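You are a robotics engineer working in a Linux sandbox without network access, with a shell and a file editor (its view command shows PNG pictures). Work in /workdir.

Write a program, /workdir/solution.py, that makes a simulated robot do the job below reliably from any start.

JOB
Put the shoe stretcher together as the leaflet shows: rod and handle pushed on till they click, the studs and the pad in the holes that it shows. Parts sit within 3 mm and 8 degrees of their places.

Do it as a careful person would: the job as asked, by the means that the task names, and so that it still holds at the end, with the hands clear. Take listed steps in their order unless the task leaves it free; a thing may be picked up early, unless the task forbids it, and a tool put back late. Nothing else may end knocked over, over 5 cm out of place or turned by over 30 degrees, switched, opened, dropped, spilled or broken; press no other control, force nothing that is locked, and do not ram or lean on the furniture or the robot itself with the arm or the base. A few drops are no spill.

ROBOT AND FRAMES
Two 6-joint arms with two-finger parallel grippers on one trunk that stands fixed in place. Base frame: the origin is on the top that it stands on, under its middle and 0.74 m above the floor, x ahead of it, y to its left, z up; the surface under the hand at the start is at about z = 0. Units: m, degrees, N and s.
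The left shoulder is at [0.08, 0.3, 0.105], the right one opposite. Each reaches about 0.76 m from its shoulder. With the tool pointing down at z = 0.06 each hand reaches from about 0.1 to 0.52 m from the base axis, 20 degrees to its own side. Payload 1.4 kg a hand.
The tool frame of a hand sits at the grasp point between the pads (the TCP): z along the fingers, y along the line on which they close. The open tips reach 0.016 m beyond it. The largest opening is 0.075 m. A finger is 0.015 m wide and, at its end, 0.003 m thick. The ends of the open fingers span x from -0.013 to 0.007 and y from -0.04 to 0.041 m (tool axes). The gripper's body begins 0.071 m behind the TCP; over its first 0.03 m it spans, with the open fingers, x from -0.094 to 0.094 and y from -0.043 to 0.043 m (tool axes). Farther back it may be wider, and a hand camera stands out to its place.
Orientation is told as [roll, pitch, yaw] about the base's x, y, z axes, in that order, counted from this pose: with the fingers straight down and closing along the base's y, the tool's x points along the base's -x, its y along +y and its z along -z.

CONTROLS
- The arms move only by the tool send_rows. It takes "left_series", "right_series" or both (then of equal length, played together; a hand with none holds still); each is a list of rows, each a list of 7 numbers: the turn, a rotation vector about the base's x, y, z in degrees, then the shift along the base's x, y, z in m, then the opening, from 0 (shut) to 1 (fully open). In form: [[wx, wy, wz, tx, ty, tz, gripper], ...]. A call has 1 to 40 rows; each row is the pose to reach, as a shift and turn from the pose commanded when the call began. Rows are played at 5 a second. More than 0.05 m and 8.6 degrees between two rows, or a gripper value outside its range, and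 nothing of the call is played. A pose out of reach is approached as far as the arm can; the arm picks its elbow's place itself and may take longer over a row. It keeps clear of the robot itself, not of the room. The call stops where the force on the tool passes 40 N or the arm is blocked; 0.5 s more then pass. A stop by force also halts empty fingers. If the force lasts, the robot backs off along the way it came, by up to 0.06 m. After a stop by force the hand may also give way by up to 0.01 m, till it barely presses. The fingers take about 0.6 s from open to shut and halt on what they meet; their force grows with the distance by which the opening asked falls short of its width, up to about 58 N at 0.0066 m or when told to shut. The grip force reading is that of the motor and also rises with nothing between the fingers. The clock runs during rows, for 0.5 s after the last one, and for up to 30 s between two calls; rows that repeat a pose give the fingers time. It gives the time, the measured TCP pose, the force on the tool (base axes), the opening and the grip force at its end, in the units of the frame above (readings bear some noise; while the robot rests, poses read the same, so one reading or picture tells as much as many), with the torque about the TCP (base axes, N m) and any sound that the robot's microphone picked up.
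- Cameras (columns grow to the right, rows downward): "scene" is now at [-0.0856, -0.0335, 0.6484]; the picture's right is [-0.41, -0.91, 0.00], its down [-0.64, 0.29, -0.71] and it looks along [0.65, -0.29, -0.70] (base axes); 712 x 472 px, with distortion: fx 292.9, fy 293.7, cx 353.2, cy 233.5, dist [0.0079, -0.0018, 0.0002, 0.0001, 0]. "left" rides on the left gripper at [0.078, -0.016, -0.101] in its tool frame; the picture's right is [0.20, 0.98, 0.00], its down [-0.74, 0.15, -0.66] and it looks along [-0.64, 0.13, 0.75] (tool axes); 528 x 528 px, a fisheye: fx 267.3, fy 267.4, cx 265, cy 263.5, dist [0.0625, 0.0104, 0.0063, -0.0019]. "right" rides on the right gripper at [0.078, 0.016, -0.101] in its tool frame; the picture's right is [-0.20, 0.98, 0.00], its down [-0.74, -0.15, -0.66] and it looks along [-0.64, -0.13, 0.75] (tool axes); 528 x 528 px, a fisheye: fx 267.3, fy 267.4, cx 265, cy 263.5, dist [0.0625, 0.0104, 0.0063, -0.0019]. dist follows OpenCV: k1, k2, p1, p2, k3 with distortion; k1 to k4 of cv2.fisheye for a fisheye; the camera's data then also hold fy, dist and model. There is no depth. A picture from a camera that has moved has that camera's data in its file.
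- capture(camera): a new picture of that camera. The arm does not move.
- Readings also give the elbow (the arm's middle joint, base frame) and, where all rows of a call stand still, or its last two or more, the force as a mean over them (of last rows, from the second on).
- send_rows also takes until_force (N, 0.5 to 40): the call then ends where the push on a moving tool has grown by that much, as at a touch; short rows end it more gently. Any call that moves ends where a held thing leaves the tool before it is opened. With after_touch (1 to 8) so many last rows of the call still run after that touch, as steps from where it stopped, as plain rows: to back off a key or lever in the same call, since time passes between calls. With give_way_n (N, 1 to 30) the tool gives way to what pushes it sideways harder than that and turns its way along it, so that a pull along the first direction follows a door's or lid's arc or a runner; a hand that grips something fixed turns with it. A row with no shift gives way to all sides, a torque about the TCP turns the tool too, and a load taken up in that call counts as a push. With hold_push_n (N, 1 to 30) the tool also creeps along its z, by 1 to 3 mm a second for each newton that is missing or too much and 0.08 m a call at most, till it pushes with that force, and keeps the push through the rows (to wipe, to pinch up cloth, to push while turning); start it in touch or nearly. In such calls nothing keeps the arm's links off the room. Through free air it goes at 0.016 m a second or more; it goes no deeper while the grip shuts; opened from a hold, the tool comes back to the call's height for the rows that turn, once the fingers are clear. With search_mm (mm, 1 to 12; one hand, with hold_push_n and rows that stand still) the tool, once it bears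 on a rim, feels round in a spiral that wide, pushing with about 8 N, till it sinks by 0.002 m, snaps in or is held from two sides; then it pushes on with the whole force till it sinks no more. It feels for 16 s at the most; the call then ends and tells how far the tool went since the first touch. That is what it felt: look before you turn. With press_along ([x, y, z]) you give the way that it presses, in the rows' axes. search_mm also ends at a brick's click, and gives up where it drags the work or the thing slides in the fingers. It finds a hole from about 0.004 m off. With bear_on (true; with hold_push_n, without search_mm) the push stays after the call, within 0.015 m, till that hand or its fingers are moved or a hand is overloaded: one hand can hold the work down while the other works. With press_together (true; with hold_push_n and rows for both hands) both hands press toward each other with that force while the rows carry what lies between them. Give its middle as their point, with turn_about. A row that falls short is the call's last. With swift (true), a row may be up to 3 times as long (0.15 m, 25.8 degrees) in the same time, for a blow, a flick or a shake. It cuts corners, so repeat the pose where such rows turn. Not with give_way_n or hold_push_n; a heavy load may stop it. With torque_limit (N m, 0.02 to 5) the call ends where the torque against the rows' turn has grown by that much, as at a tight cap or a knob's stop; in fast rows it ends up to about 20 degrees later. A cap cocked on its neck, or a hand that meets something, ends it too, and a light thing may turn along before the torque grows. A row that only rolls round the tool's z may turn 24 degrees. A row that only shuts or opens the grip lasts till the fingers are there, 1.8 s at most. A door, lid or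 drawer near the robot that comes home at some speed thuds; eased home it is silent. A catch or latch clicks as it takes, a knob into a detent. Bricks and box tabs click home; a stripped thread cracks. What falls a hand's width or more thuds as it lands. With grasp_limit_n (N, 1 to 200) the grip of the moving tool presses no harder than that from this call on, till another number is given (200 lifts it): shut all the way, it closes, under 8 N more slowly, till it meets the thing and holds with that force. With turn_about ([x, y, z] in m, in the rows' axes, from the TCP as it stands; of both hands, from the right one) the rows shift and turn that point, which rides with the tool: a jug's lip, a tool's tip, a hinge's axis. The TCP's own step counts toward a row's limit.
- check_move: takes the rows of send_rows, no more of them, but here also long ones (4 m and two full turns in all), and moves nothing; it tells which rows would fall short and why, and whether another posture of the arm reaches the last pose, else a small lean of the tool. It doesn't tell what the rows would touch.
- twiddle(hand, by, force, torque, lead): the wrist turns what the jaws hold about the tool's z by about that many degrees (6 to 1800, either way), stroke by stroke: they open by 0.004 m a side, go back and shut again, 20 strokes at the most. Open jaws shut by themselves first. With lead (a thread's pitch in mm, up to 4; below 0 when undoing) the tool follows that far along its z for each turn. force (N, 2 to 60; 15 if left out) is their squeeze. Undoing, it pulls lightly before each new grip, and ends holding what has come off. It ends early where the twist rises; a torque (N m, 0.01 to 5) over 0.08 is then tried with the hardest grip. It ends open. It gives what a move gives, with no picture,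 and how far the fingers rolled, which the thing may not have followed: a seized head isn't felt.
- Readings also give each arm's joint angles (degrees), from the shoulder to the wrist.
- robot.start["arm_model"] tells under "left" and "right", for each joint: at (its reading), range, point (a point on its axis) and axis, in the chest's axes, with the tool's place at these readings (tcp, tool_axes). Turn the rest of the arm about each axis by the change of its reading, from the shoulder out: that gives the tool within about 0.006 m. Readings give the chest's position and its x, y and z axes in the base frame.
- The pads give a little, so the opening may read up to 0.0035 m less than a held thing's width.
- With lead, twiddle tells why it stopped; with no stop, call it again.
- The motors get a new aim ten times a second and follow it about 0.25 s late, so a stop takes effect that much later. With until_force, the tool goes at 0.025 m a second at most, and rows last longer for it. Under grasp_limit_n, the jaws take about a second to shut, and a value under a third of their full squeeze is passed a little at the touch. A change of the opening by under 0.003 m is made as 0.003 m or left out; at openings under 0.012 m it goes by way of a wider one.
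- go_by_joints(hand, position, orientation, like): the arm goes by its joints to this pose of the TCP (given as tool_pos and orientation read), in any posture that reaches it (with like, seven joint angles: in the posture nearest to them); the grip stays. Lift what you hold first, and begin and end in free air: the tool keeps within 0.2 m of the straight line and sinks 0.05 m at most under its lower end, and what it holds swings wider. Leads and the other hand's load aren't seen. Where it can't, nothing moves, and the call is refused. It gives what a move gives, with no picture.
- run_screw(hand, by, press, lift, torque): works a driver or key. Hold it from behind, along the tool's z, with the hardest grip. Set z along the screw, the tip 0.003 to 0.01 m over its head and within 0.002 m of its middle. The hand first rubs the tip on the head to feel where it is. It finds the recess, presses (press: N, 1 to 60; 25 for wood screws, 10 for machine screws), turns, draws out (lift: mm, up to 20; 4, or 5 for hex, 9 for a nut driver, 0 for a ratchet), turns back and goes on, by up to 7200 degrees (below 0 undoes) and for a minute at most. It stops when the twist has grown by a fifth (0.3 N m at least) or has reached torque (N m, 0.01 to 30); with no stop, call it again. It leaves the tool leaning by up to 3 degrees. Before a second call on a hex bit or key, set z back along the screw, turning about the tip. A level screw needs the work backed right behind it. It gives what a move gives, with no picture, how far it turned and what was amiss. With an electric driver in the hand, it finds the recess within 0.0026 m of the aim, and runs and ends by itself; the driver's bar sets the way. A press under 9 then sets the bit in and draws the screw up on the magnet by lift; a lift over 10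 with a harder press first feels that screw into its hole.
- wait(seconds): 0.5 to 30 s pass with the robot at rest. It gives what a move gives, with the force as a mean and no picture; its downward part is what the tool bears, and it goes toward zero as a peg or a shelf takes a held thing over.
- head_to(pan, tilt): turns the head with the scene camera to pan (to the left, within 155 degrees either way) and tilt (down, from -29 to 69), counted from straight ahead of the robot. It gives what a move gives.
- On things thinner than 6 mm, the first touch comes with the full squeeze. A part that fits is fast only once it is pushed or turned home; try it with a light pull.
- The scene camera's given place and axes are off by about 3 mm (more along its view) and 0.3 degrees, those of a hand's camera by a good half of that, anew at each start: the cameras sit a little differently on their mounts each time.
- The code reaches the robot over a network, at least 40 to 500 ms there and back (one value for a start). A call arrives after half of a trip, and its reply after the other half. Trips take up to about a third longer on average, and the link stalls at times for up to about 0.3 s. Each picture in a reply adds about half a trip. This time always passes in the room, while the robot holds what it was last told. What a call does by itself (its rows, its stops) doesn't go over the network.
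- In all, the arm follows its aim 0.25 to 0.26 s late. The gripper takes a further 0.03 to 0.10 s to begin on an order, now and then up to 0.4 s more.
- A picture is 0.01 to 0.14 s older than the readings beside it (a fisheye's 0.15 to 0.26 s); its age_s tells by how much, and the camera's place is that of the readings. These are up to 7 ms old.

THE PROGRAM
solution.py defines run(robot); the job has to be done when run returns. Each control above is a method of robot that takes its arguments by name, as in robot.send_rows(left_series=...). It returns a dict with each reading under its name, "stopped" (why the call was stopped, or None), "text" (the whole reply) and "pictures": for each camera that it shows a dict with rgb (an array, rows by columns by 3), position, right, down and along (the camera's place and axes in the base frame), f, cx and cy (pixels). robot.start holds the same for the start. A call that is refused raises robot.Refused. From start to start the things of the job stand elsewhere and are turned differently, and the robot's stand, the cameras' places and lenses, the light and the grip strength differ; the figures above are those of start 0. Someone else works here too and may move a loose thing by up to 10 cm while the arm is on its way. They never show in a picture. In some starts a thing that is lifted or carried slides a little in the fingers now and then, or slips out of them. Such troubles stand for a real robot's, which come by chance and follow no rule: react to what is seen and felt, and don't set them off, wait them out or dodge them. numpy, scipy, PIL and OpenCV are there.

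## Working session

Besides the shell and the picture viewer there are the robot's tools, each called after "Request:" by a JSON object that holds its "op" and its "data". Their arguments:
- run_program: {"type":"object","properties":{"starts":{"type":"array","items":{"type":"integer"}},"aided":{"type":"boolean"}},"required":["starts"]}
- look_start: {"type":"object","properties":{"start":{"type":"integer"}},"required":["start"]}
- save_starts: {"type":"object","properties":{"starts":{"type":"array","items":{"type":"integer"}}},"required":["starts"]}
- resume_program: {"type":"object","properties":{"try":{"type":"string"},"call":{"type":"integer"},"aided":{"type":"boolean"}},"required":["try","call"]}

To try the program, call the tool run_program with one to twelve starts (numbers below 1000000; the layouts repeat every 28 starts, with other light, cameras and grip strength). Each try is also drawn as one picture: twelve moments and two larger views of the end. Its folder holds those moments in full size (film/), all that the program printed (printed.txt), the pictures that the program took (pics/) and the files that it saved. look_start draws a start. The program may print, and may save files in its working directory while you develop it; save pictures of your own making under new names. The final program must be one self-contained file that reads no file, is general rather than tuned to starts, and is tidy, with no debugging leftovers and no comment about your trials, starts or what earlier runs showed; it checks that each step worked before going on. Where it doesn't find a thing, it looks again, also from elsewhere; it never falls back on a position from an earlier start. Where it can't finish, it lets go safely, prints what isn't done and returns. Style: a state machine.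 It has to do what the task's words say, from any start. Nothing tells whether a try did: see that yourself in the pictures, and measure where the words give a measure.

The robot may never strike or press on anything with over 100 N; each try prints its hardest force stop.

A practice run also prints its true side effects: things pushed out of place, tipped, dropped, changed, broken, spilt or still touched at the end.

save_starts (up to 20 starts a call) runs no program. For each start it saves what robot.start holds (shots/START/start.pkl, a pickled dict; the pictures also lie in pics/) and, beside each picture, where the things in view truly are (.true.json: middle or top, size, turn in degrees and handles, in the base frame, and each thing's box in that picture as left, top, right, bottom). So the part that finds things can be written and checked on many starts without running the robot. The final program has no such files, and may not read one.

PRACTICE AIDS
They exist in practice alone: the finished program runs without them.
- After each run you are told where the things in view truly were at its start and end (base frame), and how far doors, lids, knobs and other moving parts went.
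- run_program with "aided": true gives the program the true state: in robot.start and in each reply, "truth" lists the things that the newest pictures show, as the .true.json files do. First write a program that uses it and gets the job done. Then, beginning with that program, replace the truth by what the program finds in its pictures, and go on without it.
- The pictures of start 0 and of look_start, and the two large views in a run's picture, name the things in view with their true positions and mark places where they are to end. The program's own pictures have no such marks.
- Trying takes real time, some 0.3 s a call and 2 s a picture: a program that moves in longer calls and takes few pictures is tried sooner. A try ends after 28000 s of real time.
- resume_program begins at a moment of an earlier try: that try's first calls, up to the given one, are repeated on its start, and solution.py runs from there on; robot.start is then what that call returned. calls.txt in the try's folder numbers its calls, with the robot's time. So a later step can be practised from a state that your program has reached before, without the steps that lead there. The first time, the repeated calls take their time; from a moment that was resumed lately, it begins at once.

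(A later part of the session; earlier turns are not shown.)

View /workdir/runs/026_start9/film.png

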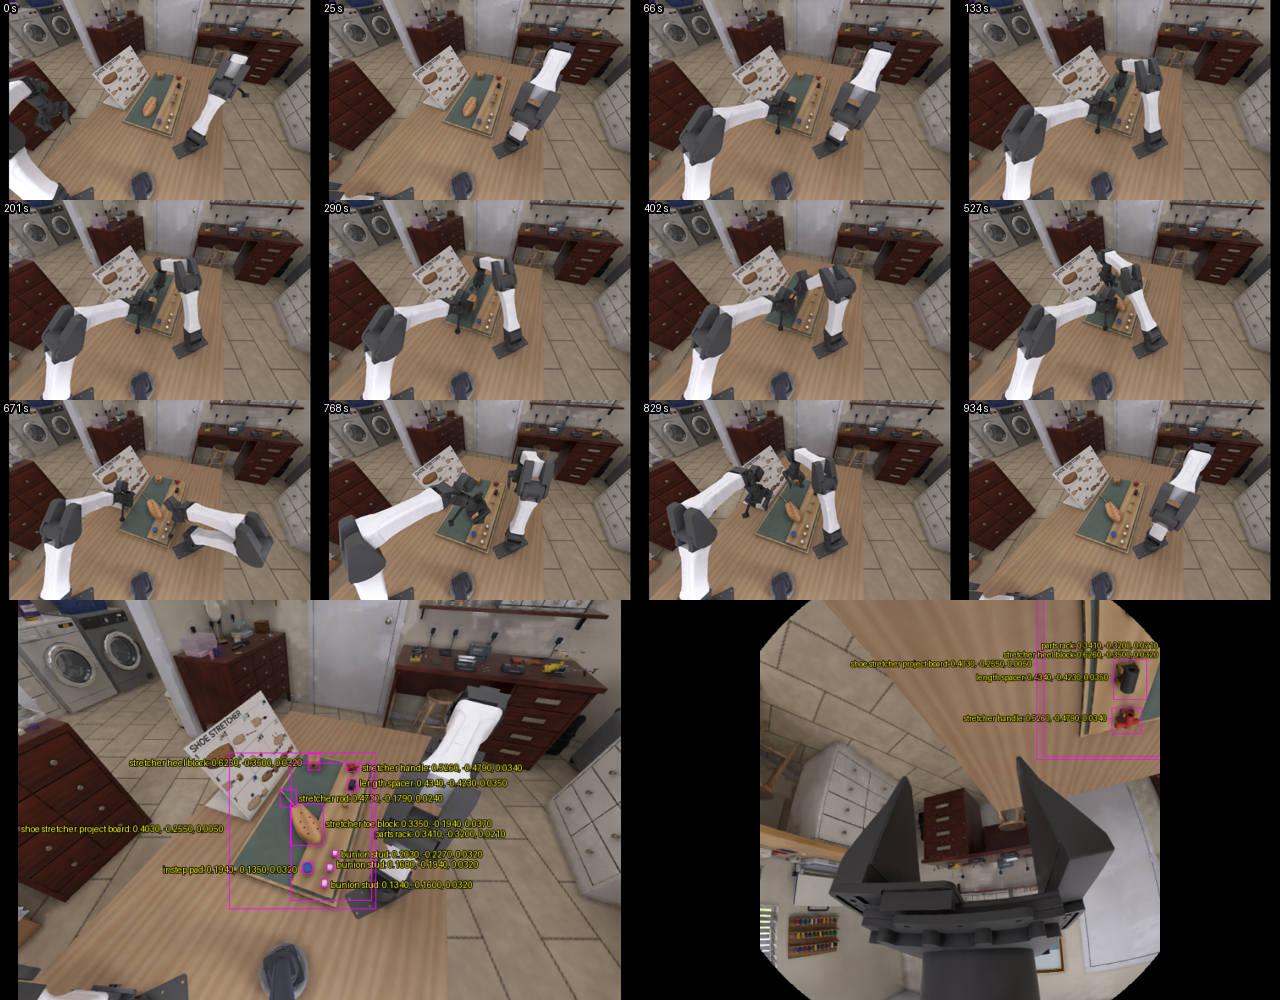

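```bash
cd /workdir && sed -e 's/ bias\[.*//' runs/026_start9/printed.txt | cut -c1-200 | sed -n '13,88p'
```

```text
CHOOSE rod [call 13, 36 s, clock 31]
PLAN rod [call 13, 36 s, clock 31]
   plan cost 2.0
      right c 0.0 g 0.0 [80.  0.  0.] tilt 10 q [-16  19 100  53   4  32] at [-85.8 -98.9] yaw -0
      right c 2.0 g 0.0 [80.  0.  0.] tilt 18 q [-4 28 89 46 -6 45] at [-88.4  40.2] yaw 0
MAKE_ROOM rod [call 13, 37 s, clock 31]
   followed heel [ -0.   -0.2  -1.  -11.5  -2.2  -0. ]
  look 8 [18] l rod 0.88/24 handle 0.60/10 | rod err[2.4 4.3 -0.7] toe err[1.4 3.9 -0. ] miss[26.8 -243.6 -194.5]
  look 9 [20] l rod 0.89/19 | rod err[2.6 4.4 -0.8] toe err[1.7 4. -0. ] miss[26.9 -243.8 -194.3]
  look 10 [22] l rod 0.88/17 | rod err[2.6 4.3 -0.8] toe err[1.7 3.8 -0. ] miss[27.2 -243.8 -194.2]
  look 11 [24] l toe 0.75/126 rod 0.64/11 | rod err[2.4 4.2 -0.8] toe err[1.4 3.7 -0. ] miss[27.4 -243.7 -194.1]
  look 12 [27] l toe 0.72/136 rod 0.71/31 | rod err[2.4 4.2 -0.8] toe err[1.4 3.7 -0. ] miss[27.5 -243.7 -193.9]
TAKE rod [call 27, 76 s, clock 72]
  look 13 [30] r rod 0.87/94 | rod err[2.6 3.1 -0.8] toe err[1.5 2.7 -0. ] miss[5.1 0.7 -63.6]
  look 14 [32] r rod 0.87/110 spacer 0.67/24 | rod err[2.7 2.9 -0.9] toe err[1.5 2.5 -0. ] miss[1.3 0.1 -34.1]
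  look 15 [34] r toe 0.64/28 rod 0.89/122 | rod err[2.7 3. -0.9] toe err[1.6 2.6 -0. ] miss[-0.5 -0.1 -18.3]
  look 16 [36] r toe 0.56/18 rod 0.78/134 spacer 0.50/18 | rod err[2.7 2.9 -0.9] toe err[1.6 2.5 -0. ] miss[-0.5 1.5 -1.4]
  look 17 [38] r toe 0.54/13 rod 0.80/137 spacer 0.50/16 | rod err[2.8 2.9 -0.9] toe err[1.6 2.6 -0. ] miss[-1. 0.4 0. ]
  look 18 [41] r toe 0.70/30 rod 0.91/103 | rod err[2.1 3.2 -1.5] toe err[1.6 2.5 -0. ]
   closed 6.8 for 8.0
LINE_UP rod [call 41, 108 s, clock 101]
  look 19 [43] r rod 0.79/103 spacer 0.73/22 | rod err[1.6 3.3 -1.4] toe err[1.5 2.2 -0. ] off[40.1 -0.6 18.3] tilt[-0.8 1.1] toe@[-68. 40.3] 0.0
   exert l 7deg [-6.4  1.3 -6.7] F [ 0.7  0.3 10.2]
   followed rod [-2.1  2.2  0.7 -1.  -0.8  3.7]
  look 20 [46] r rod 0.90/155 | rod err[3.9 3.2 -7.6] toe err[1.9 2.3 -0. ] off[32.2 -0.8 -6.2] tilt[0.6 -2.7] toe@[-67.6 40.3] -0.0
  look 21 [48] r toe 0.66/65 rod 0.83/155 spacer 0.73/11 | rod err[4.4 3.6 -7.6] toe err[2.2 2.4 -0. ] off[26.5 -0.8 -0.8] tilt[-0.1 0.2] toe@[-67.3 40.3] -0.1
  look 22 [50] r toe 0.65/63 rod 0.89/156 spacer 0.53/15 | rod err[3.5 3. -8. ] toe err[1.9 2.4 -0. ] off[27.4 -0.3 2. ] tilt[0.2 0. ] toe@[-67.6 40.3] -0.1
  look 23 [52] r toe 0.63/65 rod 0.85/156 | rod err[4.1 2.6 -7.6] toe err[2.1 2.4 -0. ] off[26.4 -0. -0.4] tilt[-0.3 -0.1] toe@[-67.4 40.3] -0.1
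ENGAGE rod [call 52, 159 s, clock 127]
  look 24 [54] r toe 0.67/67 rod 0.89/148 spacer 0.45/11 | rod err[3.6 2.9 -7.6] toe err[1.3 1.7 -0. ] off[23.2 -0. -0.9] tilt[-0.3 1.9] toe@[-72.3 40.4] -0.6
  look 25 [57] r rod 0.89/145 spacer 0.62/13 | rod err[3.8 3.1 -6.4] toe err[-0. 2.1 -0. ] off[23.5 3.3 -1. ] tilt[-1.2 4.5] toe@[-73.5 40.3] -0.9
LINE_UP rod [call 57, 214 s, clock 145]
  look 26 [60] r toe 0.61/80 rod 0.91/156 spacer 0.70/10 | rod err[4.1 3.2 -7.4] toe err[1.2 2.1 -0. ] off[30.8 0.5 -0.1] tilt[0.3 -0.3] toe@[-72.3 40.1] -1.1
  look 27 [62] r toe 0.66/65 rod 0.86/156 spacer 0.60/10 | rod err[4. 2.7 -7.5] toe err[1.7 2.2 -0. ] off[26.8 -0.2 -0.4] tilt[-0. -0.1] toe@[-71.8 40. ] -1.2
ENGAGE rod [call 62, 249 s, clock 158]
  look 28 [64] r toe 0.73/66 rod 0.89/146 spacer 0.73/11 | rod err[3.9 2.9 -6.9] toe err[0.3 2.5 -0. ] off[23.2 1.7 -1.3] tilt[-0.9 2.7] toe@[-73.1 40.2] -1.3
  look 29 [67] r rod 0.87/146 | rod err[3.5 3. -6. ] toe err[0.3 2. -0. ] off[23.5 3.4 -0.3] tilt[-1.3 4.2] toe@[-73.7 40.4] -1.3
LINE_UP rod [call 67, 306 s, clock 177]
  look 30 [70] r toe 0.63/67 rod 0.87/156 spacer 0.64/14 | rod err[3.9 2.9 -6.9] toe err[1.4 1.9 -0. ] off[30.4 0.7 2.3] tilt[0.3 -0.2] toe@[-72.6 40.4] -1.2
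  look 31 [72] r toe 0.66/65 rod 0.85/158 spacer 0.58/12 | rod err[4.1 2.6 -6.3] toe err[1.4 1.9 -0. ] off[26.4 -0.6 -0.2] tilt[-0.1 -0.1] toe@[-72.6 40.4] -1.2
  look 32 [74] r toe 0.66/64 rod 0.87/156 spacer 0.67/15 | rod err[4.1 2.3 -6.9] toe err[1.7 1.9 -0. ] off[26.1 0.5 2.1] tilt[-0. 0.] toe@[-72.3 40.4] -1.2
ENGAGE rod [call 74, 354 s, clock 195]
  look 33 [76] r toe 0.71/66 rod 0.89/148 spacer 0.67/15 | rod err[2.8 3. -5.9] toe err[0.5 2.2 -0. ] off[23.3 0.5 -0.1] tilt[-0.9 2.5] toe@[-73.3 40.5] -1.2
  look 34 [79] r rod 0.89/149 | rod err[2.7 3.6 -5.9] toe err[0.4 2.9 -0. ] off[23.4 3.9 1.9] tilt[-1.4 4.2] toe@[-74.1 40.5] -1.2
LINE_UP rod [call 79, 407 s, clock 214]
  look 35 [82] r toe 0.69/64 rod 0.90/158 spacer 0.62/13 | rod err[3.8 3.1 -6.4] toe err[1.6 2.8 -0. ] off[30.2 0.1 -1.1] tilt[0.2 -0.3] toe@[-72.9 40.5] -1.2
  look 36 [84] r toe 0.67/66 rod 0.94/158 | rod err[4. 2.7 -6. ] toe err[2.2 2.7 -0. ] off[26.2 0.4 -0.9] tilt[0.2 -0.1] toe@[-72.4 40.4] -1.2
ENGAGE rod [call 84, 444 s, clock 228]
  look 37 [86] r rod 0.92/115 | rod err[3.6 2.8 -6.2] toe err[0.9 2.7 -0. ] off[11.7 -0. -4.3] tilt[-0.4 0.1] toe@[-72.9 39.5] -1.2
  look 38 [89] r rod 0.88/82 | rod err[3.4 3.5 -5.9] toe err[0.9 2.5 -0. ] off[3.6 -0.2 -4.5] tilt[-0.2 0.5] toe@[-72.8 39.3] -1.2
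LINE_UP rod [call 89, 495 s, clock 246]
  look 39 [92] r toe 0.00/44 rod 0.81/158 | rod err[3.7 2.4 -5.9] toe err[-12.5 3.1 -1. ] off[32.1 -0.2 -2.7] tilt[0.2 -0.2] toe@[-72.8 39.3] -1.2
   followed toe [ 0.   0.   1.8 12.2 -0.   0. ]
  look 40 [94] r toe 0.72/61 rod 0.88/126 | rod err[3.1 2.6 -6.4] toe err[1.9 1.5 -1. ] off[15. 0.5 -1.7] tilt[-2. 0.2] toe@[-60.6 39.3] 0.6
   followed toe [ 0.   0.   0.8 10.1  1.6  0. ]
  look 41 [96] r toe 0.67/61 rod 0.91/129 | rod err[3.6 2.5 -5.6] toe err[1.7 1.3 -1. ] off[15.8 0.2 -1.5] tilt[-0.3 -0.1] toe@[-50.2 40.4] 1.1
   followed toe [ 0.   0.   0.5 10.4  1.8  0. ]
  look 42 [98] r toe 0.71/69 rod 0.88/130 spacer 0.72/25 | rod err[3.7 2.6 -6.2] toe err[1.2 2.4 -1. ] off[16.4 -0.1 -2.3] tilt[-0.2 0.1] toe@[-39.4 41.6] 1.3
   followed toe [-0.   0.   0.8 10.1  2.6  0. ]
  look 43 [100] r toe 0.68/68 rod 0.89/131 spacer 0.73/30 | rod err[3.9 2.7 -6. ] toe err[1.8 1.9 -1. ] off[16.7 -0.1 -1.9] tilt[-1.1 -0.1] toe@[-29.7 44.4] 2.4
ENGAGE rod [call 100, 569 s, clock 273]
  look 44 [102] r toe 0.74/65 rod 0.91/129 | rod err[4.1 2.5 -6.5] toe err[2.1 2.3 -1. ] off[16. 0.3 -1.3] tilt[-0.2 -0.2] toe@[-35. 44.9] 2.3
  look 45 [105] r toe 0.28/65 rod 0.99/92 spacer 0.70/23 LOST['toe'] | rod err[3.2 3. -6.3] toe err[11.5 3.4 -1. ] off[5. -0.4 -0.7] tilt[0.3 0.3] toe@[-38.3 45.8] 1.9
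  TROUBLE the toe is not where it was
RECOVER rod [call 105, 618 s, clock 292]
   exert l 0deg [ 2.5 -0.7  3.1] F [-1.7  0.6  1.3]
  look 46 [107] r toe 0.22/65 rod 0.92/91 spacer 0.70/23 LOST['toe'] | rod err[3. 3.1 -6.3] toe err[11.5 3.4 -1. ] off[4.8 -0.3 -0.7] tilt[0.3 0.3] toe@[-38.3 45.8] 1.9
LET_GO rod [call 107, 625 s, clock 295]
CHECK rod [call 109, 630 s, clock 300]
  look 47 [110] r toe 0.03/72 rod 0.02/88 LOST['toe'] | rod err[3.1 4.5 10. ] toe err[11.5 3.4 -0. ] off[4.8 -0. 0. ] tilt[-0. 0.] toe@[-38.3 45.8] 1.8
  TROUBLE the toe is not where it was
RECOVER rod [call 110, 631 s, clock 300]
CHOOSE rod [call 110, 631 s, clock 300]
FIND rod [call 110, 631 s, clock 300]
  look 48 [111] s board 0.49/77 toe 0.66/29 rod 0.31/13 LOST['toe'] | rod err[3.2 3.9 10. ] toe err[11.7 2.7 -0. ]
  look 49 [115] r toe 0.26/118 rod 0.00/77 LOST['toe'] | rod err[3.4 4. 10. ] toe err[11.8 2.7 -0. ]
```

```bash
cd /workdir && wc -l src/*.py && cat src/f_job.py
```

```text
   196 src/a_geometry.py
   113 src/b2_parts.py
    91 src/b3_parts.py
    75 src/b_shapes.py
   101 src/c2_search.py
   471 src/c_vision.py
   283 src/d_motion.py
   162 src/e2_eyes.py
   282 src/e_plan.py
   561 src/f_job.py
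  2335 total


# ---------------------------------------------------------------- the job

ON_RACK = {"rod": shift(-0.086, -0.009, 0.0237), "spacer": shift(0.115, -0.009, 0.0262),
           "handle": shift(0.222, 0.015, 0.0252), "pad": shift(-0.2353, 0.03, 0.0237) @ UP,
           "stud1": shift(-0.1644, -0.03, 0.0237) @ UP, "stud2": shift(-0.2124, -0.03, 0.0237) @ UP,
           "stud3": shift(-0.2604, -0.03, 0.0237) @ UP}
PARKED = {"left": np.array([60, -15, 95, 75, 0, 0]) * DEG, "right": np.array([-60, -15, 95, 75, 0, 0]) * DEG}
LOOKOUTS = [(0.24, 0.06), (0.08, 0.06), (0.15, -0.1), (-0.1, -0.1), (-0.2, 0.08), (0.15, -0.22), (-0.1, -0.22)]
BEFORE_MOUTH, FORK_PLAY = 6 * MM, 6 * MM
# Where a mouth is felt for, beside where it is seen, and the ways of feeling: (depth, aside, aside).
TRIES = np.array([(0, 0), (0, 0), (0, 1.5), (0, -1.5), (1.5, 0), (-1.5, 0), (0, 3), (0, -3)]) * MM
STRAIGHT_ON = np.array([(-BEFORE_MOUTH, 0, 0), (12 * MM, 0, 0)])
ROUND_AND_ON = np.array([(3 + 4 * t, 4.5 * t * math.cos(15 * t), 4.5 * t * math.sin(15 * t)) for t in np.linspace(0, 1, 21)]
                        + [(8, 0, 0), (20, 0, 0)]) * MM
HOME = 2 * MM
MOST_SETBACKS, MOST_STEPS = 10, 500
FARTHEST = 0.665  # a part farther than this from both arms' feet can't be taken


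class State(enum.Enum):
    """Each state is named after the method of Job that does its work and gives the next state."""

    SURVEY = "survey"
    CHOOSE = "choose"
    FIND = "find"
    PLAN = "plan"
    DRAW_BOARD = "draw_board"
    MAKE_ROOM = "make_room"
    TAKE = "take"
    PUT_DOWN = "put_down"
    LINE_UP = "line_up"
    ENGAGE = "engage"
    SEAT = "seat"
    LET_GO = "let_go"
    CHECK = "check"
    RECOVER = "recover"
    INSPECT = "inspect"
    RETURN_BOARD = "return_board"
    FINISH = "finish"
    GIVE_UP = "give_up"
    DONE = "done"


class Job:
    """name: the part in work. leg: its present carry. holder: the hand that backs the toe block.

    home: the parts that are on. drawn: how far the board has been drawn toward the robot.
    """

    def __init__(self, robot):
        self.rig = Rig(robot)
        self.world, self.eyes = self.rig.world, Eyes(self.rig)
        self.home, self.clicked = set(), set()
        self.name = self.leg = self.holder = self.fork = self.problem = None
        self.misses, self.drawn = 0, 0.0
        self.setbacks, self.failed = collections.Counter(), collections.defaultdict(list)

    def run(self):
        state = State.SURVEY
        for count in itertools.count():
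            if state is State.DONE:
                return
            state = self.step(State.GIVE_UP if count == MOST_STEPS else state)

    def step(self, state):
        try:
            return getattr(self, state.value)()
        except Trouble as trouble:
            self.problem = str(trouble)
            self.setbacks[self.name] += 1
            return State.RECOVER if self.setbacks[self.name] < MOST_SETBACKS else State.GIVE_UP

    # -- what the states share

    def look(self, side, *needed, fresh=()):
        self.eyes.look(side, fresh)
        for name in needed:
            if name in self.eyes.lost:
                raise Trouble(f"the {name} is not where it was")

    def seat_pose(self, name):
        return self.world.pose("toe") @ PARTS[name].seat

    def off_seat(self, name):
        """Where a part's mouth is, as seen from its seat: x is how far it has yet to go."""
        return carry(inverse(self.seat_pose(name)), self.world.pose(name)[:3, 3])

    def is_engaged(self, name):
        off, askew = self.off_seat(name), angle_between(self.world.pose(name)[:3, 0], self.seat_pose(name)[:3, 0])
        return -0.01 < off[0] < PARTS[name].entry - 6 * MM and np.linalg.norm(off[1:]) < 4 * MM and askew < 20 * DEG

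    def held(self):
        """The hand that has the part in work with its grip as it is now, or None."""
        if self.leg is None or self.world.root(self.name) is None:
            return None
        side, grip = self.leg.side, self.leg.grip
        mounts = grip.mounts and self.name not in self.eyes.lost
        mounts &= not PARTS[self.name].on_rod or self.setbacks[self.name] % 4 != 3
        return side, Grip(0, self.world.relative(side, self.name), grip.point, grip.width, mounts, grip.excess)

    def is_too_far(self, name):
        middle = carry(self.world.pose(name), SHAPES[name][0].centre)
        return min(np.linalg.norm((middle - SHOULDER[side])[:2]) for side in SIDES) > FARTHEST

    def goal(self, distance, aside=(0, 0)):
        """The hand's pose that holds the part a distance before its seat."""
        pose = self.seat_pose(self.name) @ shift(distance, *aside) @ self.leg.goal
        return pose @ inverse(self.world.relative(self.name, self.leg.side))

    def approach(self, side, target, tool, tolerance):
        """Brings the open hand to the pose `tool` in a thing's frame, looking at the thing on the way."""
        rig, world = self.rig, self.world
        planned = world.pose(target) @ tool
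        rig.travel(side, rig.joints_for(side, backed_off(planned, HOVER)))
        self.look(side, target)
        if not self.eyes.total(self.eyes.matches, target).confirms():
            self.eyes.lost.add(target)
        for distance in (0.035, 0.018, 0, 0, 0, 0, 0):
            goal = world.pose(target) @ tool
            if target in self.eyes.lost or np.linalg.norm(goal[:3, 3] - planned[:3, 3]) > 0.02:
                raise Trouble(f"the {target} is not where it was")
            if (np.abs(carry(inverse(goal), world.pose(side)[:3, 3])) < tolerance).all():
                return
            rig.settle(side, backed_off(goal, distance), 1.0 if distance else 0.7)
            self.look(side)
        if np.linalg.norm(carry(inverse(goal), world.pose(side)[:3, 3])) > 4 * MM:
            raise Trouble(f"the {side} hand doesn't get to the {target}")

    def view(self, point, shunned=()):
        """Looks at a point with the hand that can do so best; tells whether one can."""
        plans = [(*plan_view(self.world, side, point, shunned), side) for side in SIDES
                 if side != self.holder and not self.world.load(side)]
        cost, joints, side = min(plans, key=lambda plan: plan[0], default=(math.inf, None, None))
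        if joints is not None:
            self.rig.travel(side, joints)
            self.look(side)
        return joints is not None

    def withdraw(self, side, opening, distance=0.04):
        self.rig.set_opening(side, opening)
        self.rig.move(side, backed_off(self.world.pose(side), distance))

    def hold_toe(self, side, fork):
        """Stands a hand's fingers before the toe block's nose, unless they stand there already."""
        rig, world = self.rig, self.world
        if self.holder == side and np.linalg.norm(carry(inverse(self.fork), world.relative(side, "toe")[:3, 3])) < 0.02:
            return
        self.leave_toe()
        rig.set_opening(side, MAX_OPENING)
        self.approach(side, "toe", fork, 2.5 * MM)
        self.holder, self.fork = side, fork
        rig.set_opening(side, FORK_OPENING)
        self.nudge_toe(0)
        self.look(side, "toe")

    def nudge_toe(self, distance):
        """Brings the fork up to the nose and pushes the toe block on by a distance."""
        self.rig.glide(self.holder, self.world.pose("toe") @ shift(FORK_PLAY + distance, 0, 0) @ self.fork)
        self.world.bodies["toe"].local = self.world.bodies["toe"].local @ shift(distance, 0, 0)
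        self.world.loosen("toe", 2 * SLID)

    def leave_toe(self):
        side, self.holder = self.holder, None
        if side:
            self.rig.relax([side])
            self.rig.set_opening(side, MAX_OPENING)
            self.rig.move(side, raised(backed_off(self.world.pose(side), 0.05), 0.02))
            self.world.loosen("toe", SLID)

    def park(self, side):
        if side == self.holder:
            self.leave_toe()
        if np.abs(self.world.joints[side] - PARKED[side]).max() > 8 * DEG:
            self.rig.travel(side, PARKED[side])

    def holder_lean(self, push):
        return {self.holder: holding_lean(self.world, self.holder, self.world.joints[self.holder], push)}

    def brace(self):
        """Has the fork press on the mat."""
        if self.leg.fork is not None and not self.rig.lean[self.holder].any():
            self.rig.exert(self.holder_lean(0))

    def look_at_work(self, touching=False):
        """Looks at the held part before its seat; a touch moves things and bends the arm."""
        world, side = self.world, self.leg.side
        world.loosen("toe", spread([0, 0, 0.4], [1.5, 0.5, 0]) * (1 if touching else 0.4))
        if touching:
            world.loosen("board", spread([0, 0, 0.03], [0.2, 0.2, 0]))
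            world.loosen(self.name, spread(0.3, 0.1))
            world.loosen_arm(side, 0.5)
        self.look(side, self.name, "toe", fresh=[self.name] * touching)

    def has_clicked(self):
        if self.rig.clicks:
            self.clicked.add(self.name)
        return PARTS[self.name].clicks and self.name in self.clicked

    def push(self, side, part):
        """Pushes the part home, ever harder until it clicks, with the other hand against the toe block."""
        rig, world = self.rig, self.world
        seat = self.seat_pose(self.name)
        lean = lean_for(world, side, world.joints[side], -seat[:3, 0], seat[:3, 3])
        with contextlib.suppress(Trouble):  # a stop only ends the push; what it did is seen afterwards
            for force in np.arange(6, part.push + 1, 3) if part.clicks else [part.push]:
                leans = {side: force * lean, **(self.holder_lean(force) if part.on_rod else {})}
                if self.has_clicked() or not all(bearable(world.joints[s], leans[s]) for s in leans):
                    break
                rig.exert(leans)
        rig.relax()

    def back_out(self):
        """Draws the held part straight back if it is at or past its mouth."""
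        side, off, entry = self.leg.side, self.off_seat(self.name), PARTS[self.name].entry
        if -0.01 < off[0] < entry + 0.01 and np.linalg.norm(off[1:]) < 0.015:
            way = self.seat_pose(self.name)[:3, 0] * (entry + 0.012 - off[0])
            self.rig.glide(side, shift(way) @ self.world.pose(side), step=4 * MM)

    def lose(self, name):
        """Tells the model that a part has fallen somewhere."""
        self.world.attach(name, "board")
        self.world.loosen(name, LYING)
        self.eyes.lost.add(name)
        self.home.discard(name)
        self.clicked.discard(name)

    def slide_board(self, distance):
        """Squeezes the board between both hands and slides it along its length, pushing no harder than it takes."""
        rig, world = self.rig, self.world
        self.leave_toe()
        poses = plan_squeeze(world, distance)
        if poses is None:
            raise Trouble("there is no room to take hold of the board")

        def beside(side, gap, height):
            return world.pose("board") @ shift(0, math.copysign(gap, poses[side][1, 3]), height) @ poses[side]

        for side in SIDES:
            rig.set_opening(side, 0)
            rig.travel(side, rig.joints_for(side, beside(side, 6 * MM, 0.04)))
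            for height in (0.012, 0):
                self.look(side)
                rig.settle(side, beside(side, 4 * MM, height))
        first, tools = world.pose("board"), {side: beside(side, 0, 0) for side in SIDES}
        drawn, push, gone = self.drawn, 0, 0
        for _ in range(45):
            aim = shift(first[:3, 0] * (gone + np.clip(distance - gone, -0.008, 0.008)))
            aims = {side: rig.joints_for(side, aim @ tools[side]) for side in SIDES}
            rig.exert({side: lean_for(world, side, aims[side], squeezing_force(first, side, SQUEEZE, push),
                                      carry(aim @ tools[side], TIP_LENGTH * EZ)) for side in SIDES}, aims)
            step = np.mean([(world.pose(side) - tools[side])[:3, 3] @ first[:3, 0] for side in SIDES]) - gone
            world.bodies["board"].local = world.pose("board") @ shift(step, 0, 0)
            world.loosen("board", spread([0, 0, 0.1], [1, 1, 0]) * abs(step) / (2 * MM))
            gone, self.drawn = gone + step, drawn - gone - step
            push = np.clip(push + math.copysign(1.5, distance) * (abs(step) < 4 * MM), -0.7 * SQUEEZE, 0.7 * SQUEEZE)
            if (distance - gone) * np.sign(distance) < 4 * MM:
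                break
        rig.exert({side: np.zeros(6) for side in SIDES}, {side: world.joints[side] for side in SIDES})
        for side in SIDES:
            world.loosen_arm(side, 0.3)
            rig.move(side, raised(world.pose(side), 0.05))
            rig.set_opening(side, MAX_OPENING)
        for camera in ("scene", *SIDES):
            self.eyes.look(camera)
        self.drawn = drawn - carry(inverse(first), world.pose("board")[:3, 3])[0]
        if abs(drawn - self.drawn - distance) > 0.02:
            raise Trouble("the board doesn't slide")

    # -- the states

    def survey(self):
        """Finds the board with what is on it and learns how each hand's camera truly looks."""
        rig, world, eyes = self.rig, self.world, self.eyes
        picture = rig.capture("scene")
        board = find_board(world, picture)
        for pan in (-40, 0, 40, -80, 80):
            if board is None:
                rig.call("head_to", pan=pan, tilt=50)
                picture = rig.capture("scene")
                board = find_board(world, picture)
        if board is None:
            self.problem = "the board is nowhere to be seen"
            return State.GIVE_UP
        world.place("board", None, board, spread([0, 0, 3], [10, 10, 0]))
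        world.balance(picture)
        world.place("rack", "board", shift(0, -0.09, 0), 2 * SLID)
        world.place("toe", "board", shift(-0.068, 0.04, 0.024), 3 * SLID)
        for name, pose in ON_RACK.items():
            world.place(name, "rack", pose, spread(0.7, [1, 0.5, 0.4]))
        world.fit(picture, ["board", "rack", "toe"])
        eyes.lost.add("heel")
        eyes.look("scene")
        eyes.locate_leaflet()
        for side in reversed(SIDES):
            joints = plan_view(world, side, carry(world.pose("toe"), [-0.06, 0, 0]))[1]
            if joints is not None:
                rig.travel(side, joints)
                self.look(side)
                eyes.locate_leaflet()
            self.park(side)
        eyes.look("scene")
        eyes.locate_leaflet()
        self.name = next(iter(PARTS))
        return State.CHOOSE

    def choose(self):
        """Takes up the first step of the leaflet that isn't done."""
        if self.held():
            return State.FIND if "toe" in self.eyes.lost else State.PLAN
        to_do = [name for name in PARTS if name not in self.home]
        self.name, self.leg = to_do[0] if to_do else "toe", None
        if self.eyes.lost & {"toe", "heel", self.name}:
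            return State.FIND
        if any(self.is_too_far(name) for name in to_do) and room_to_draw(self.world) > 0.02:
            return State.DRAW_BOARD
        return State.PLAN if to_do else State.INSPECT

    def draw_board(self):
        """Brings the board within reach."""
        self.slide_board(-room_to_draw(self.world))
        return State.CHOOSE

    def find(self):
        """Looks for a lost thing: where the scene camera suggests, where it was, then all round."""
        world, eyes = self.world, self.eyes
        name = next(name for name in ("toe", "heel", self.name) if name in eyes.lost)
        places = [floor_under(world, world.pose(name)[:3, 3])] if world.is_known(name) else []
        eyes.look("scene")
        hints = eyes.patches(name, 2)
        places = [place for _, place in hints[:1]] + places + [place for _, place in hints[1:]]
        shunned = []
        if name == "toe" or self.held():
            self.leave_toe()
        for place in places + [carry(world.pose("board"), [*spot, 0]) for spot in LOOKOUTS] + places:
            if self.view(place, shunned):
                if name not in eyes.lost or eyes.search(name):
                    return State.CHOOSE
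                shunned.append(world.camera_pose(eyes.picture)[:3, 3])
        for side in SIDES:
            self.park(side)
        raise Trouble(f"the {name} is nowhere to be seen")

    def plan(self):
        world, name, held = self.world, self.name, self.held()
        engaged = self.is_engaged(name) and not held
        planner = Planner(world, name, engaged, held, self.failed[name])
        leg = planner.first_leg() or (held and planner.last_leg())
        if leg is None:
            if not held and not self.drawn and room_to_draw(world) > 0.02:
                return State.DRAW_BOARD
            self.eyes.lost.add(name)
            raise Trouble(f"the {name} is out of reach")
        self.leg, body = leg, world.bodies[name]
        if engaged:
            world.attach(name, "toe")
            body.local = PARTS[name].seat @ shift(self.off_seat(name)[0], 0, 0) @ leg.goal
        else:
            body.local = body.local @ leg.twin
        return State.MAKE_ROOM

    def make_room(self):
        """Has the other hand back the toe block if the part goes on the rod, else keep away."""
        side, other = self.leg.side, OTHER[self.leg.side]
        if self.holder == side:
            self.leave_toe()
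        if self.leg.fork is not None:
            if self.holder != other:
                self.park(side)
            self.hold_toe(other, self.leg.fork)
        elif self.holder != other or not PARTS[self.name].on_rod:
            self.park(other)
        return State.TAKE if not self.held() else State.LINE_UP if self.leg.mounts else State.PUT_DOWN

    def take(self):
        rig, world, name, side, grip = self.rig, self.world, self.name, self.leg.side, self.leg.grip
        engaged = self.is_engaged(name)
        rig.set_opening(side, grip.opening(0.018))
        self.approach(side, name, grip.tool, np.array([1.8, 1.8, 1.3]) * MM)
        rig.set_opening(side, 0)
        if not -3.5 * MM < world.opening[side] - grip.width < grip.excess + 1 * MM:
            raise Trouble(f"the fingers did not close on the {name}")
        rig.width[side] = grip.width
        world.attach(name, side)
        world.loosen(name, spread([4, 0.7, 4], [0.4, 2, 0.4]) * (2.5 if grip.excess else 1))
        if not grip.excess:
            world.constrain(name, side, lambda pose: np.array([carry(pose, grip.point)[1] / (0.2 * MM),
                                                               *pose[[0, 2], :3] @ grip.tool[:3, 1] / (0.5 * DEG)]))
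        self.misses = rig.clicks = 0
        if engaged:
            return State.SEAT
        rig.move(side, raised(world.pose(side), 0.03), step=0.008)
        world.loosen("rack", SLID)
        world.loosen(name, spread(0.5, 0.2))
        self.look(side, name, fresh=[name])
        return State.LINE_UP if self.leg.mounts else State.PLAN

    def put_down(self):
        """Sets the part on the mat, to take it anew."""
        rig, world, name, side = self.rig, self.world, self.name, self.leg.side

        def goal(height):
            return raised(world.pose("board") @ self.leg.goal @ inverse(world.relative(name, side)), height)

        self.back_out()
        rig.travel(side, rig.joints_for(side, goal(LIFT)))
        self.look(side)
        rig.settle(side, goal(6 * MM))
        self.look(side)
        rig.glide(side, goal(-1.5 * MM))
        rig.set_opening(side, self.leg.grip.opening(0.018))
        world.place(name, "board", shift(*(world.relative(name, "board") - self.leg.goal)[:2, 3], 0) @ self.leg.goal, LYING)
        rig.move(side, backed_off(world.pose(side), HOVER))
        self.look(side)
        return State.CHOOSE

    def line_up(self):
        """Brings the part's mouth before the place where it goes on, by sight."""
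        rig, name, side, part = self.rig, self.name, self.leg.side, PARTS[self.name]
        aside = TRIES[self.misses] + [0, part.above]
        self.back_out()
        if np.linalg.norm(self.off_seat(name) - (part.entry + 0.012) * EX) > 0.015:
            rig.travel(side, rig.joints_for(side, raised(self.goal(part.entry + 0.015), 0.015)))
            self.look(side, name, "toe")
        rig.settle(side, self.goal(part.entry + 0.012, aside))
        self.brace()
        self.look_at_work()
        for tolerance in np.array([0.8, 1.0, 1.3, 2]) * MM:
            rig.settle(side, self.goal(part.entry + BEFORE_MOUTH, aside))
            self.look_at_work()
            if np.linalg.norm(self.off_seat(name)[1:] - aside) < tolerance:
                break
        return State.ENGAGE

    def engage(self):
        """Feels for the mouth: the part gets some millimetres on only where it fits."""
        rig, name, side, part = self.rig, self.name, self.leg.side, PARTS[self.name]
        for way in (STRAIGHT_ON, ROUND_AND_ON):
            rig.glide(side, *[self.goal(part.entry - point[0], TRIES[self.misses] + point[1:]) for point in way], step=2 * MM)
            self.look_at_work(touching=True)
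            if self.is_engaged(name):
                return State.SEAT
        self.misses = (self.misses + 1) % len(TRIES)
        if not self.misses:
            raise Trouble(f"the {name} doesn't go on")
        return State.LINE_UP

    def seat(self):
        """Slides the part along to its seat and pushes it home."""
        rig, name, side, part = self.rig, self.name, self.leg.side, PARTS[self.name]
        left = self.off_seat(name)[0]
        self.brace()
        for distance in np.linspace(left, 0, 1 + math.ceil(max(left - 3 * MM, 0) / 0.045))[1:]:
            rig.glide(side, self.goal(distance), step=2.5 * MM)
            self.look_at_work(touching=True)
            if self.off_seat(name)[0] > distance + 0.02:
                return State.LINE_UP
        self.push(side, part)
        self.look_at_work(touching=True)
        return State.LET_GO

    def let_go(self):
        world, name, part = self.world, self.name, PARTS[self.name]
        self.rig.relax()
        left = 0 if self.has_clicked() else max(self.off_seat(name)[0], 0)
        play = np.abs(part.seat[:3, 0]) * (0 if self.has_clicked() else 3) + 0.2
        world.place(name, "toe", part.seat @ shift(left, 0, 0) @ self.leg.goal, spread([2, 0.2, 0.2], play))
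        self.withdraw(self.leg.side, self.leg.grip.opening(0.008))
        world.loosen("toe", SLID)
        if name == "handle" and self.holder:
            self.nudge_toe(4 * MM)  # the heel block lags on the mat, which closes the gaps on the rod
        return State.CHECK

    def check(self):
        """A part is home if it is seen at its seat and, where it has to, has clicked."""
        name = self.name
        self.look(self.leg.side, "toe")
        if self.eyes.matches[name].refutes():
            self.lose(name)
            raise Trouble(f"the {name} is not on its seat")
        if self.off_seat(name)[0] > HOME or (PARTS[name].clicks and name not in self.clicked):
            raise Trouble(f"the {name} has not gone home")
        self.home.add(name)
        return State.CHOOSE

    def recover(self):
        """After a setback: goes on with a part that is still held, else gets the hands clear."""
        rig, world, name = self.rig, self.world, self.name
        if rig.dropper():
            rig.width[rig.dropper()] = 0.0
            self.lose(name)
        rig.relax()
        if self.leg:
            self.failed[name].append((self.leg.side, self.leg.grip))
        for side in SIDES:
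            if side != self.holder and not world.load(side):
                if rig.asked_opening[side] == 0:
                    rig.set_opening(side, min(world.opening[side] + 0.016, MAX_OPENING))
                if Obstacles(world, side).gap(world.joints[side], world.opening[side], 0.01) < 0.01:
                    rig.move(side, backed_off(world.pose(side), 0.03))
        if self.held() and np.linalg.norm(self.off_seat(name)) < PARTS[name].entry + 0.02:
            with contextlib.suppress(Trouble):
                self.look_at_work(touching=True)
            if self.has_clicked() or self.is_engaged(name):
                return State.SEAT if self.setbacks[name] % 2 and not self.eyes.lost & {name, "toe"} else State.LET_GO
        return State.CHOOSE if name else State.SURVEY

    def inspect(self):
        """Measures once more where all parts sit; one that doesn't is taken up again."""
        world = self.world
        self.leave_toe()
        for name in PARTS:
            world.loosen(name, spread(0, 2 * np.abs(PARTS[name].seat[:3, 0])))
        seen, shunned = set(), []
        for spot in (-0.08, 0.07, -0.08, 0.07):
            if len(seen) < len(PARTS) and self.view(carry(world.pose("toe"), [spot, 0, 0]), shunned):
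                shunned.append(world.camera_pose(self.eyes.picture)[:3, 3])
                seen |= {name for name in PARTS if self.eyes.matches[name].confirms()}
                for name in set(PARTS) - seen:
                    if self.eyes.matches[name].refutes():
                        self.lose(name)
        self.home -= {name for name in seen if self.off_seat(name)[0] > HOME + 0.5 * MM}
        if len(self.home) < len(PARTS):
            raise Trouble("a part has left its seat")
        return State.RETURN_BOARD

    def return_board(self):
        """Slides the board back to where it was."""
        if abs(self.drawn) > 0.02:
            self.slide_board(self.drawn)
        return State.FINISH

    def finish(self):
        for side in SIDES:
            self.park(side)
        print("The shoe stretcher is put together.")
        return State.DONE

    def give_up(self):
        """Sets down what is held, puts the board back and clears the hands, as far as that goes."""
        def set_down():
            self.rig.relax()
            if self.held() and self.is_engaged(self.name):
                self.let_go()
            elif self.held():
                self.leg = Planner(self.world, self.name, held=self.held()).last_leg() or self.leg
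                if not self.leg.mounts:
                    self.put_down()

        if self.name:
            for action in (set_down, self.return_board, *[functools.partial(self.park, side) for side in SIDES]):
                with contextlib.suppress(Trouble):
                    action()
        missing = [name for name in PARTS if name not in self.home] or ["clearing up"]
        print(f"Not done: {', '.join(missing)} ({self.problem}).")
        return State.DONE


def run(robot):
    Job(robot).run()
```

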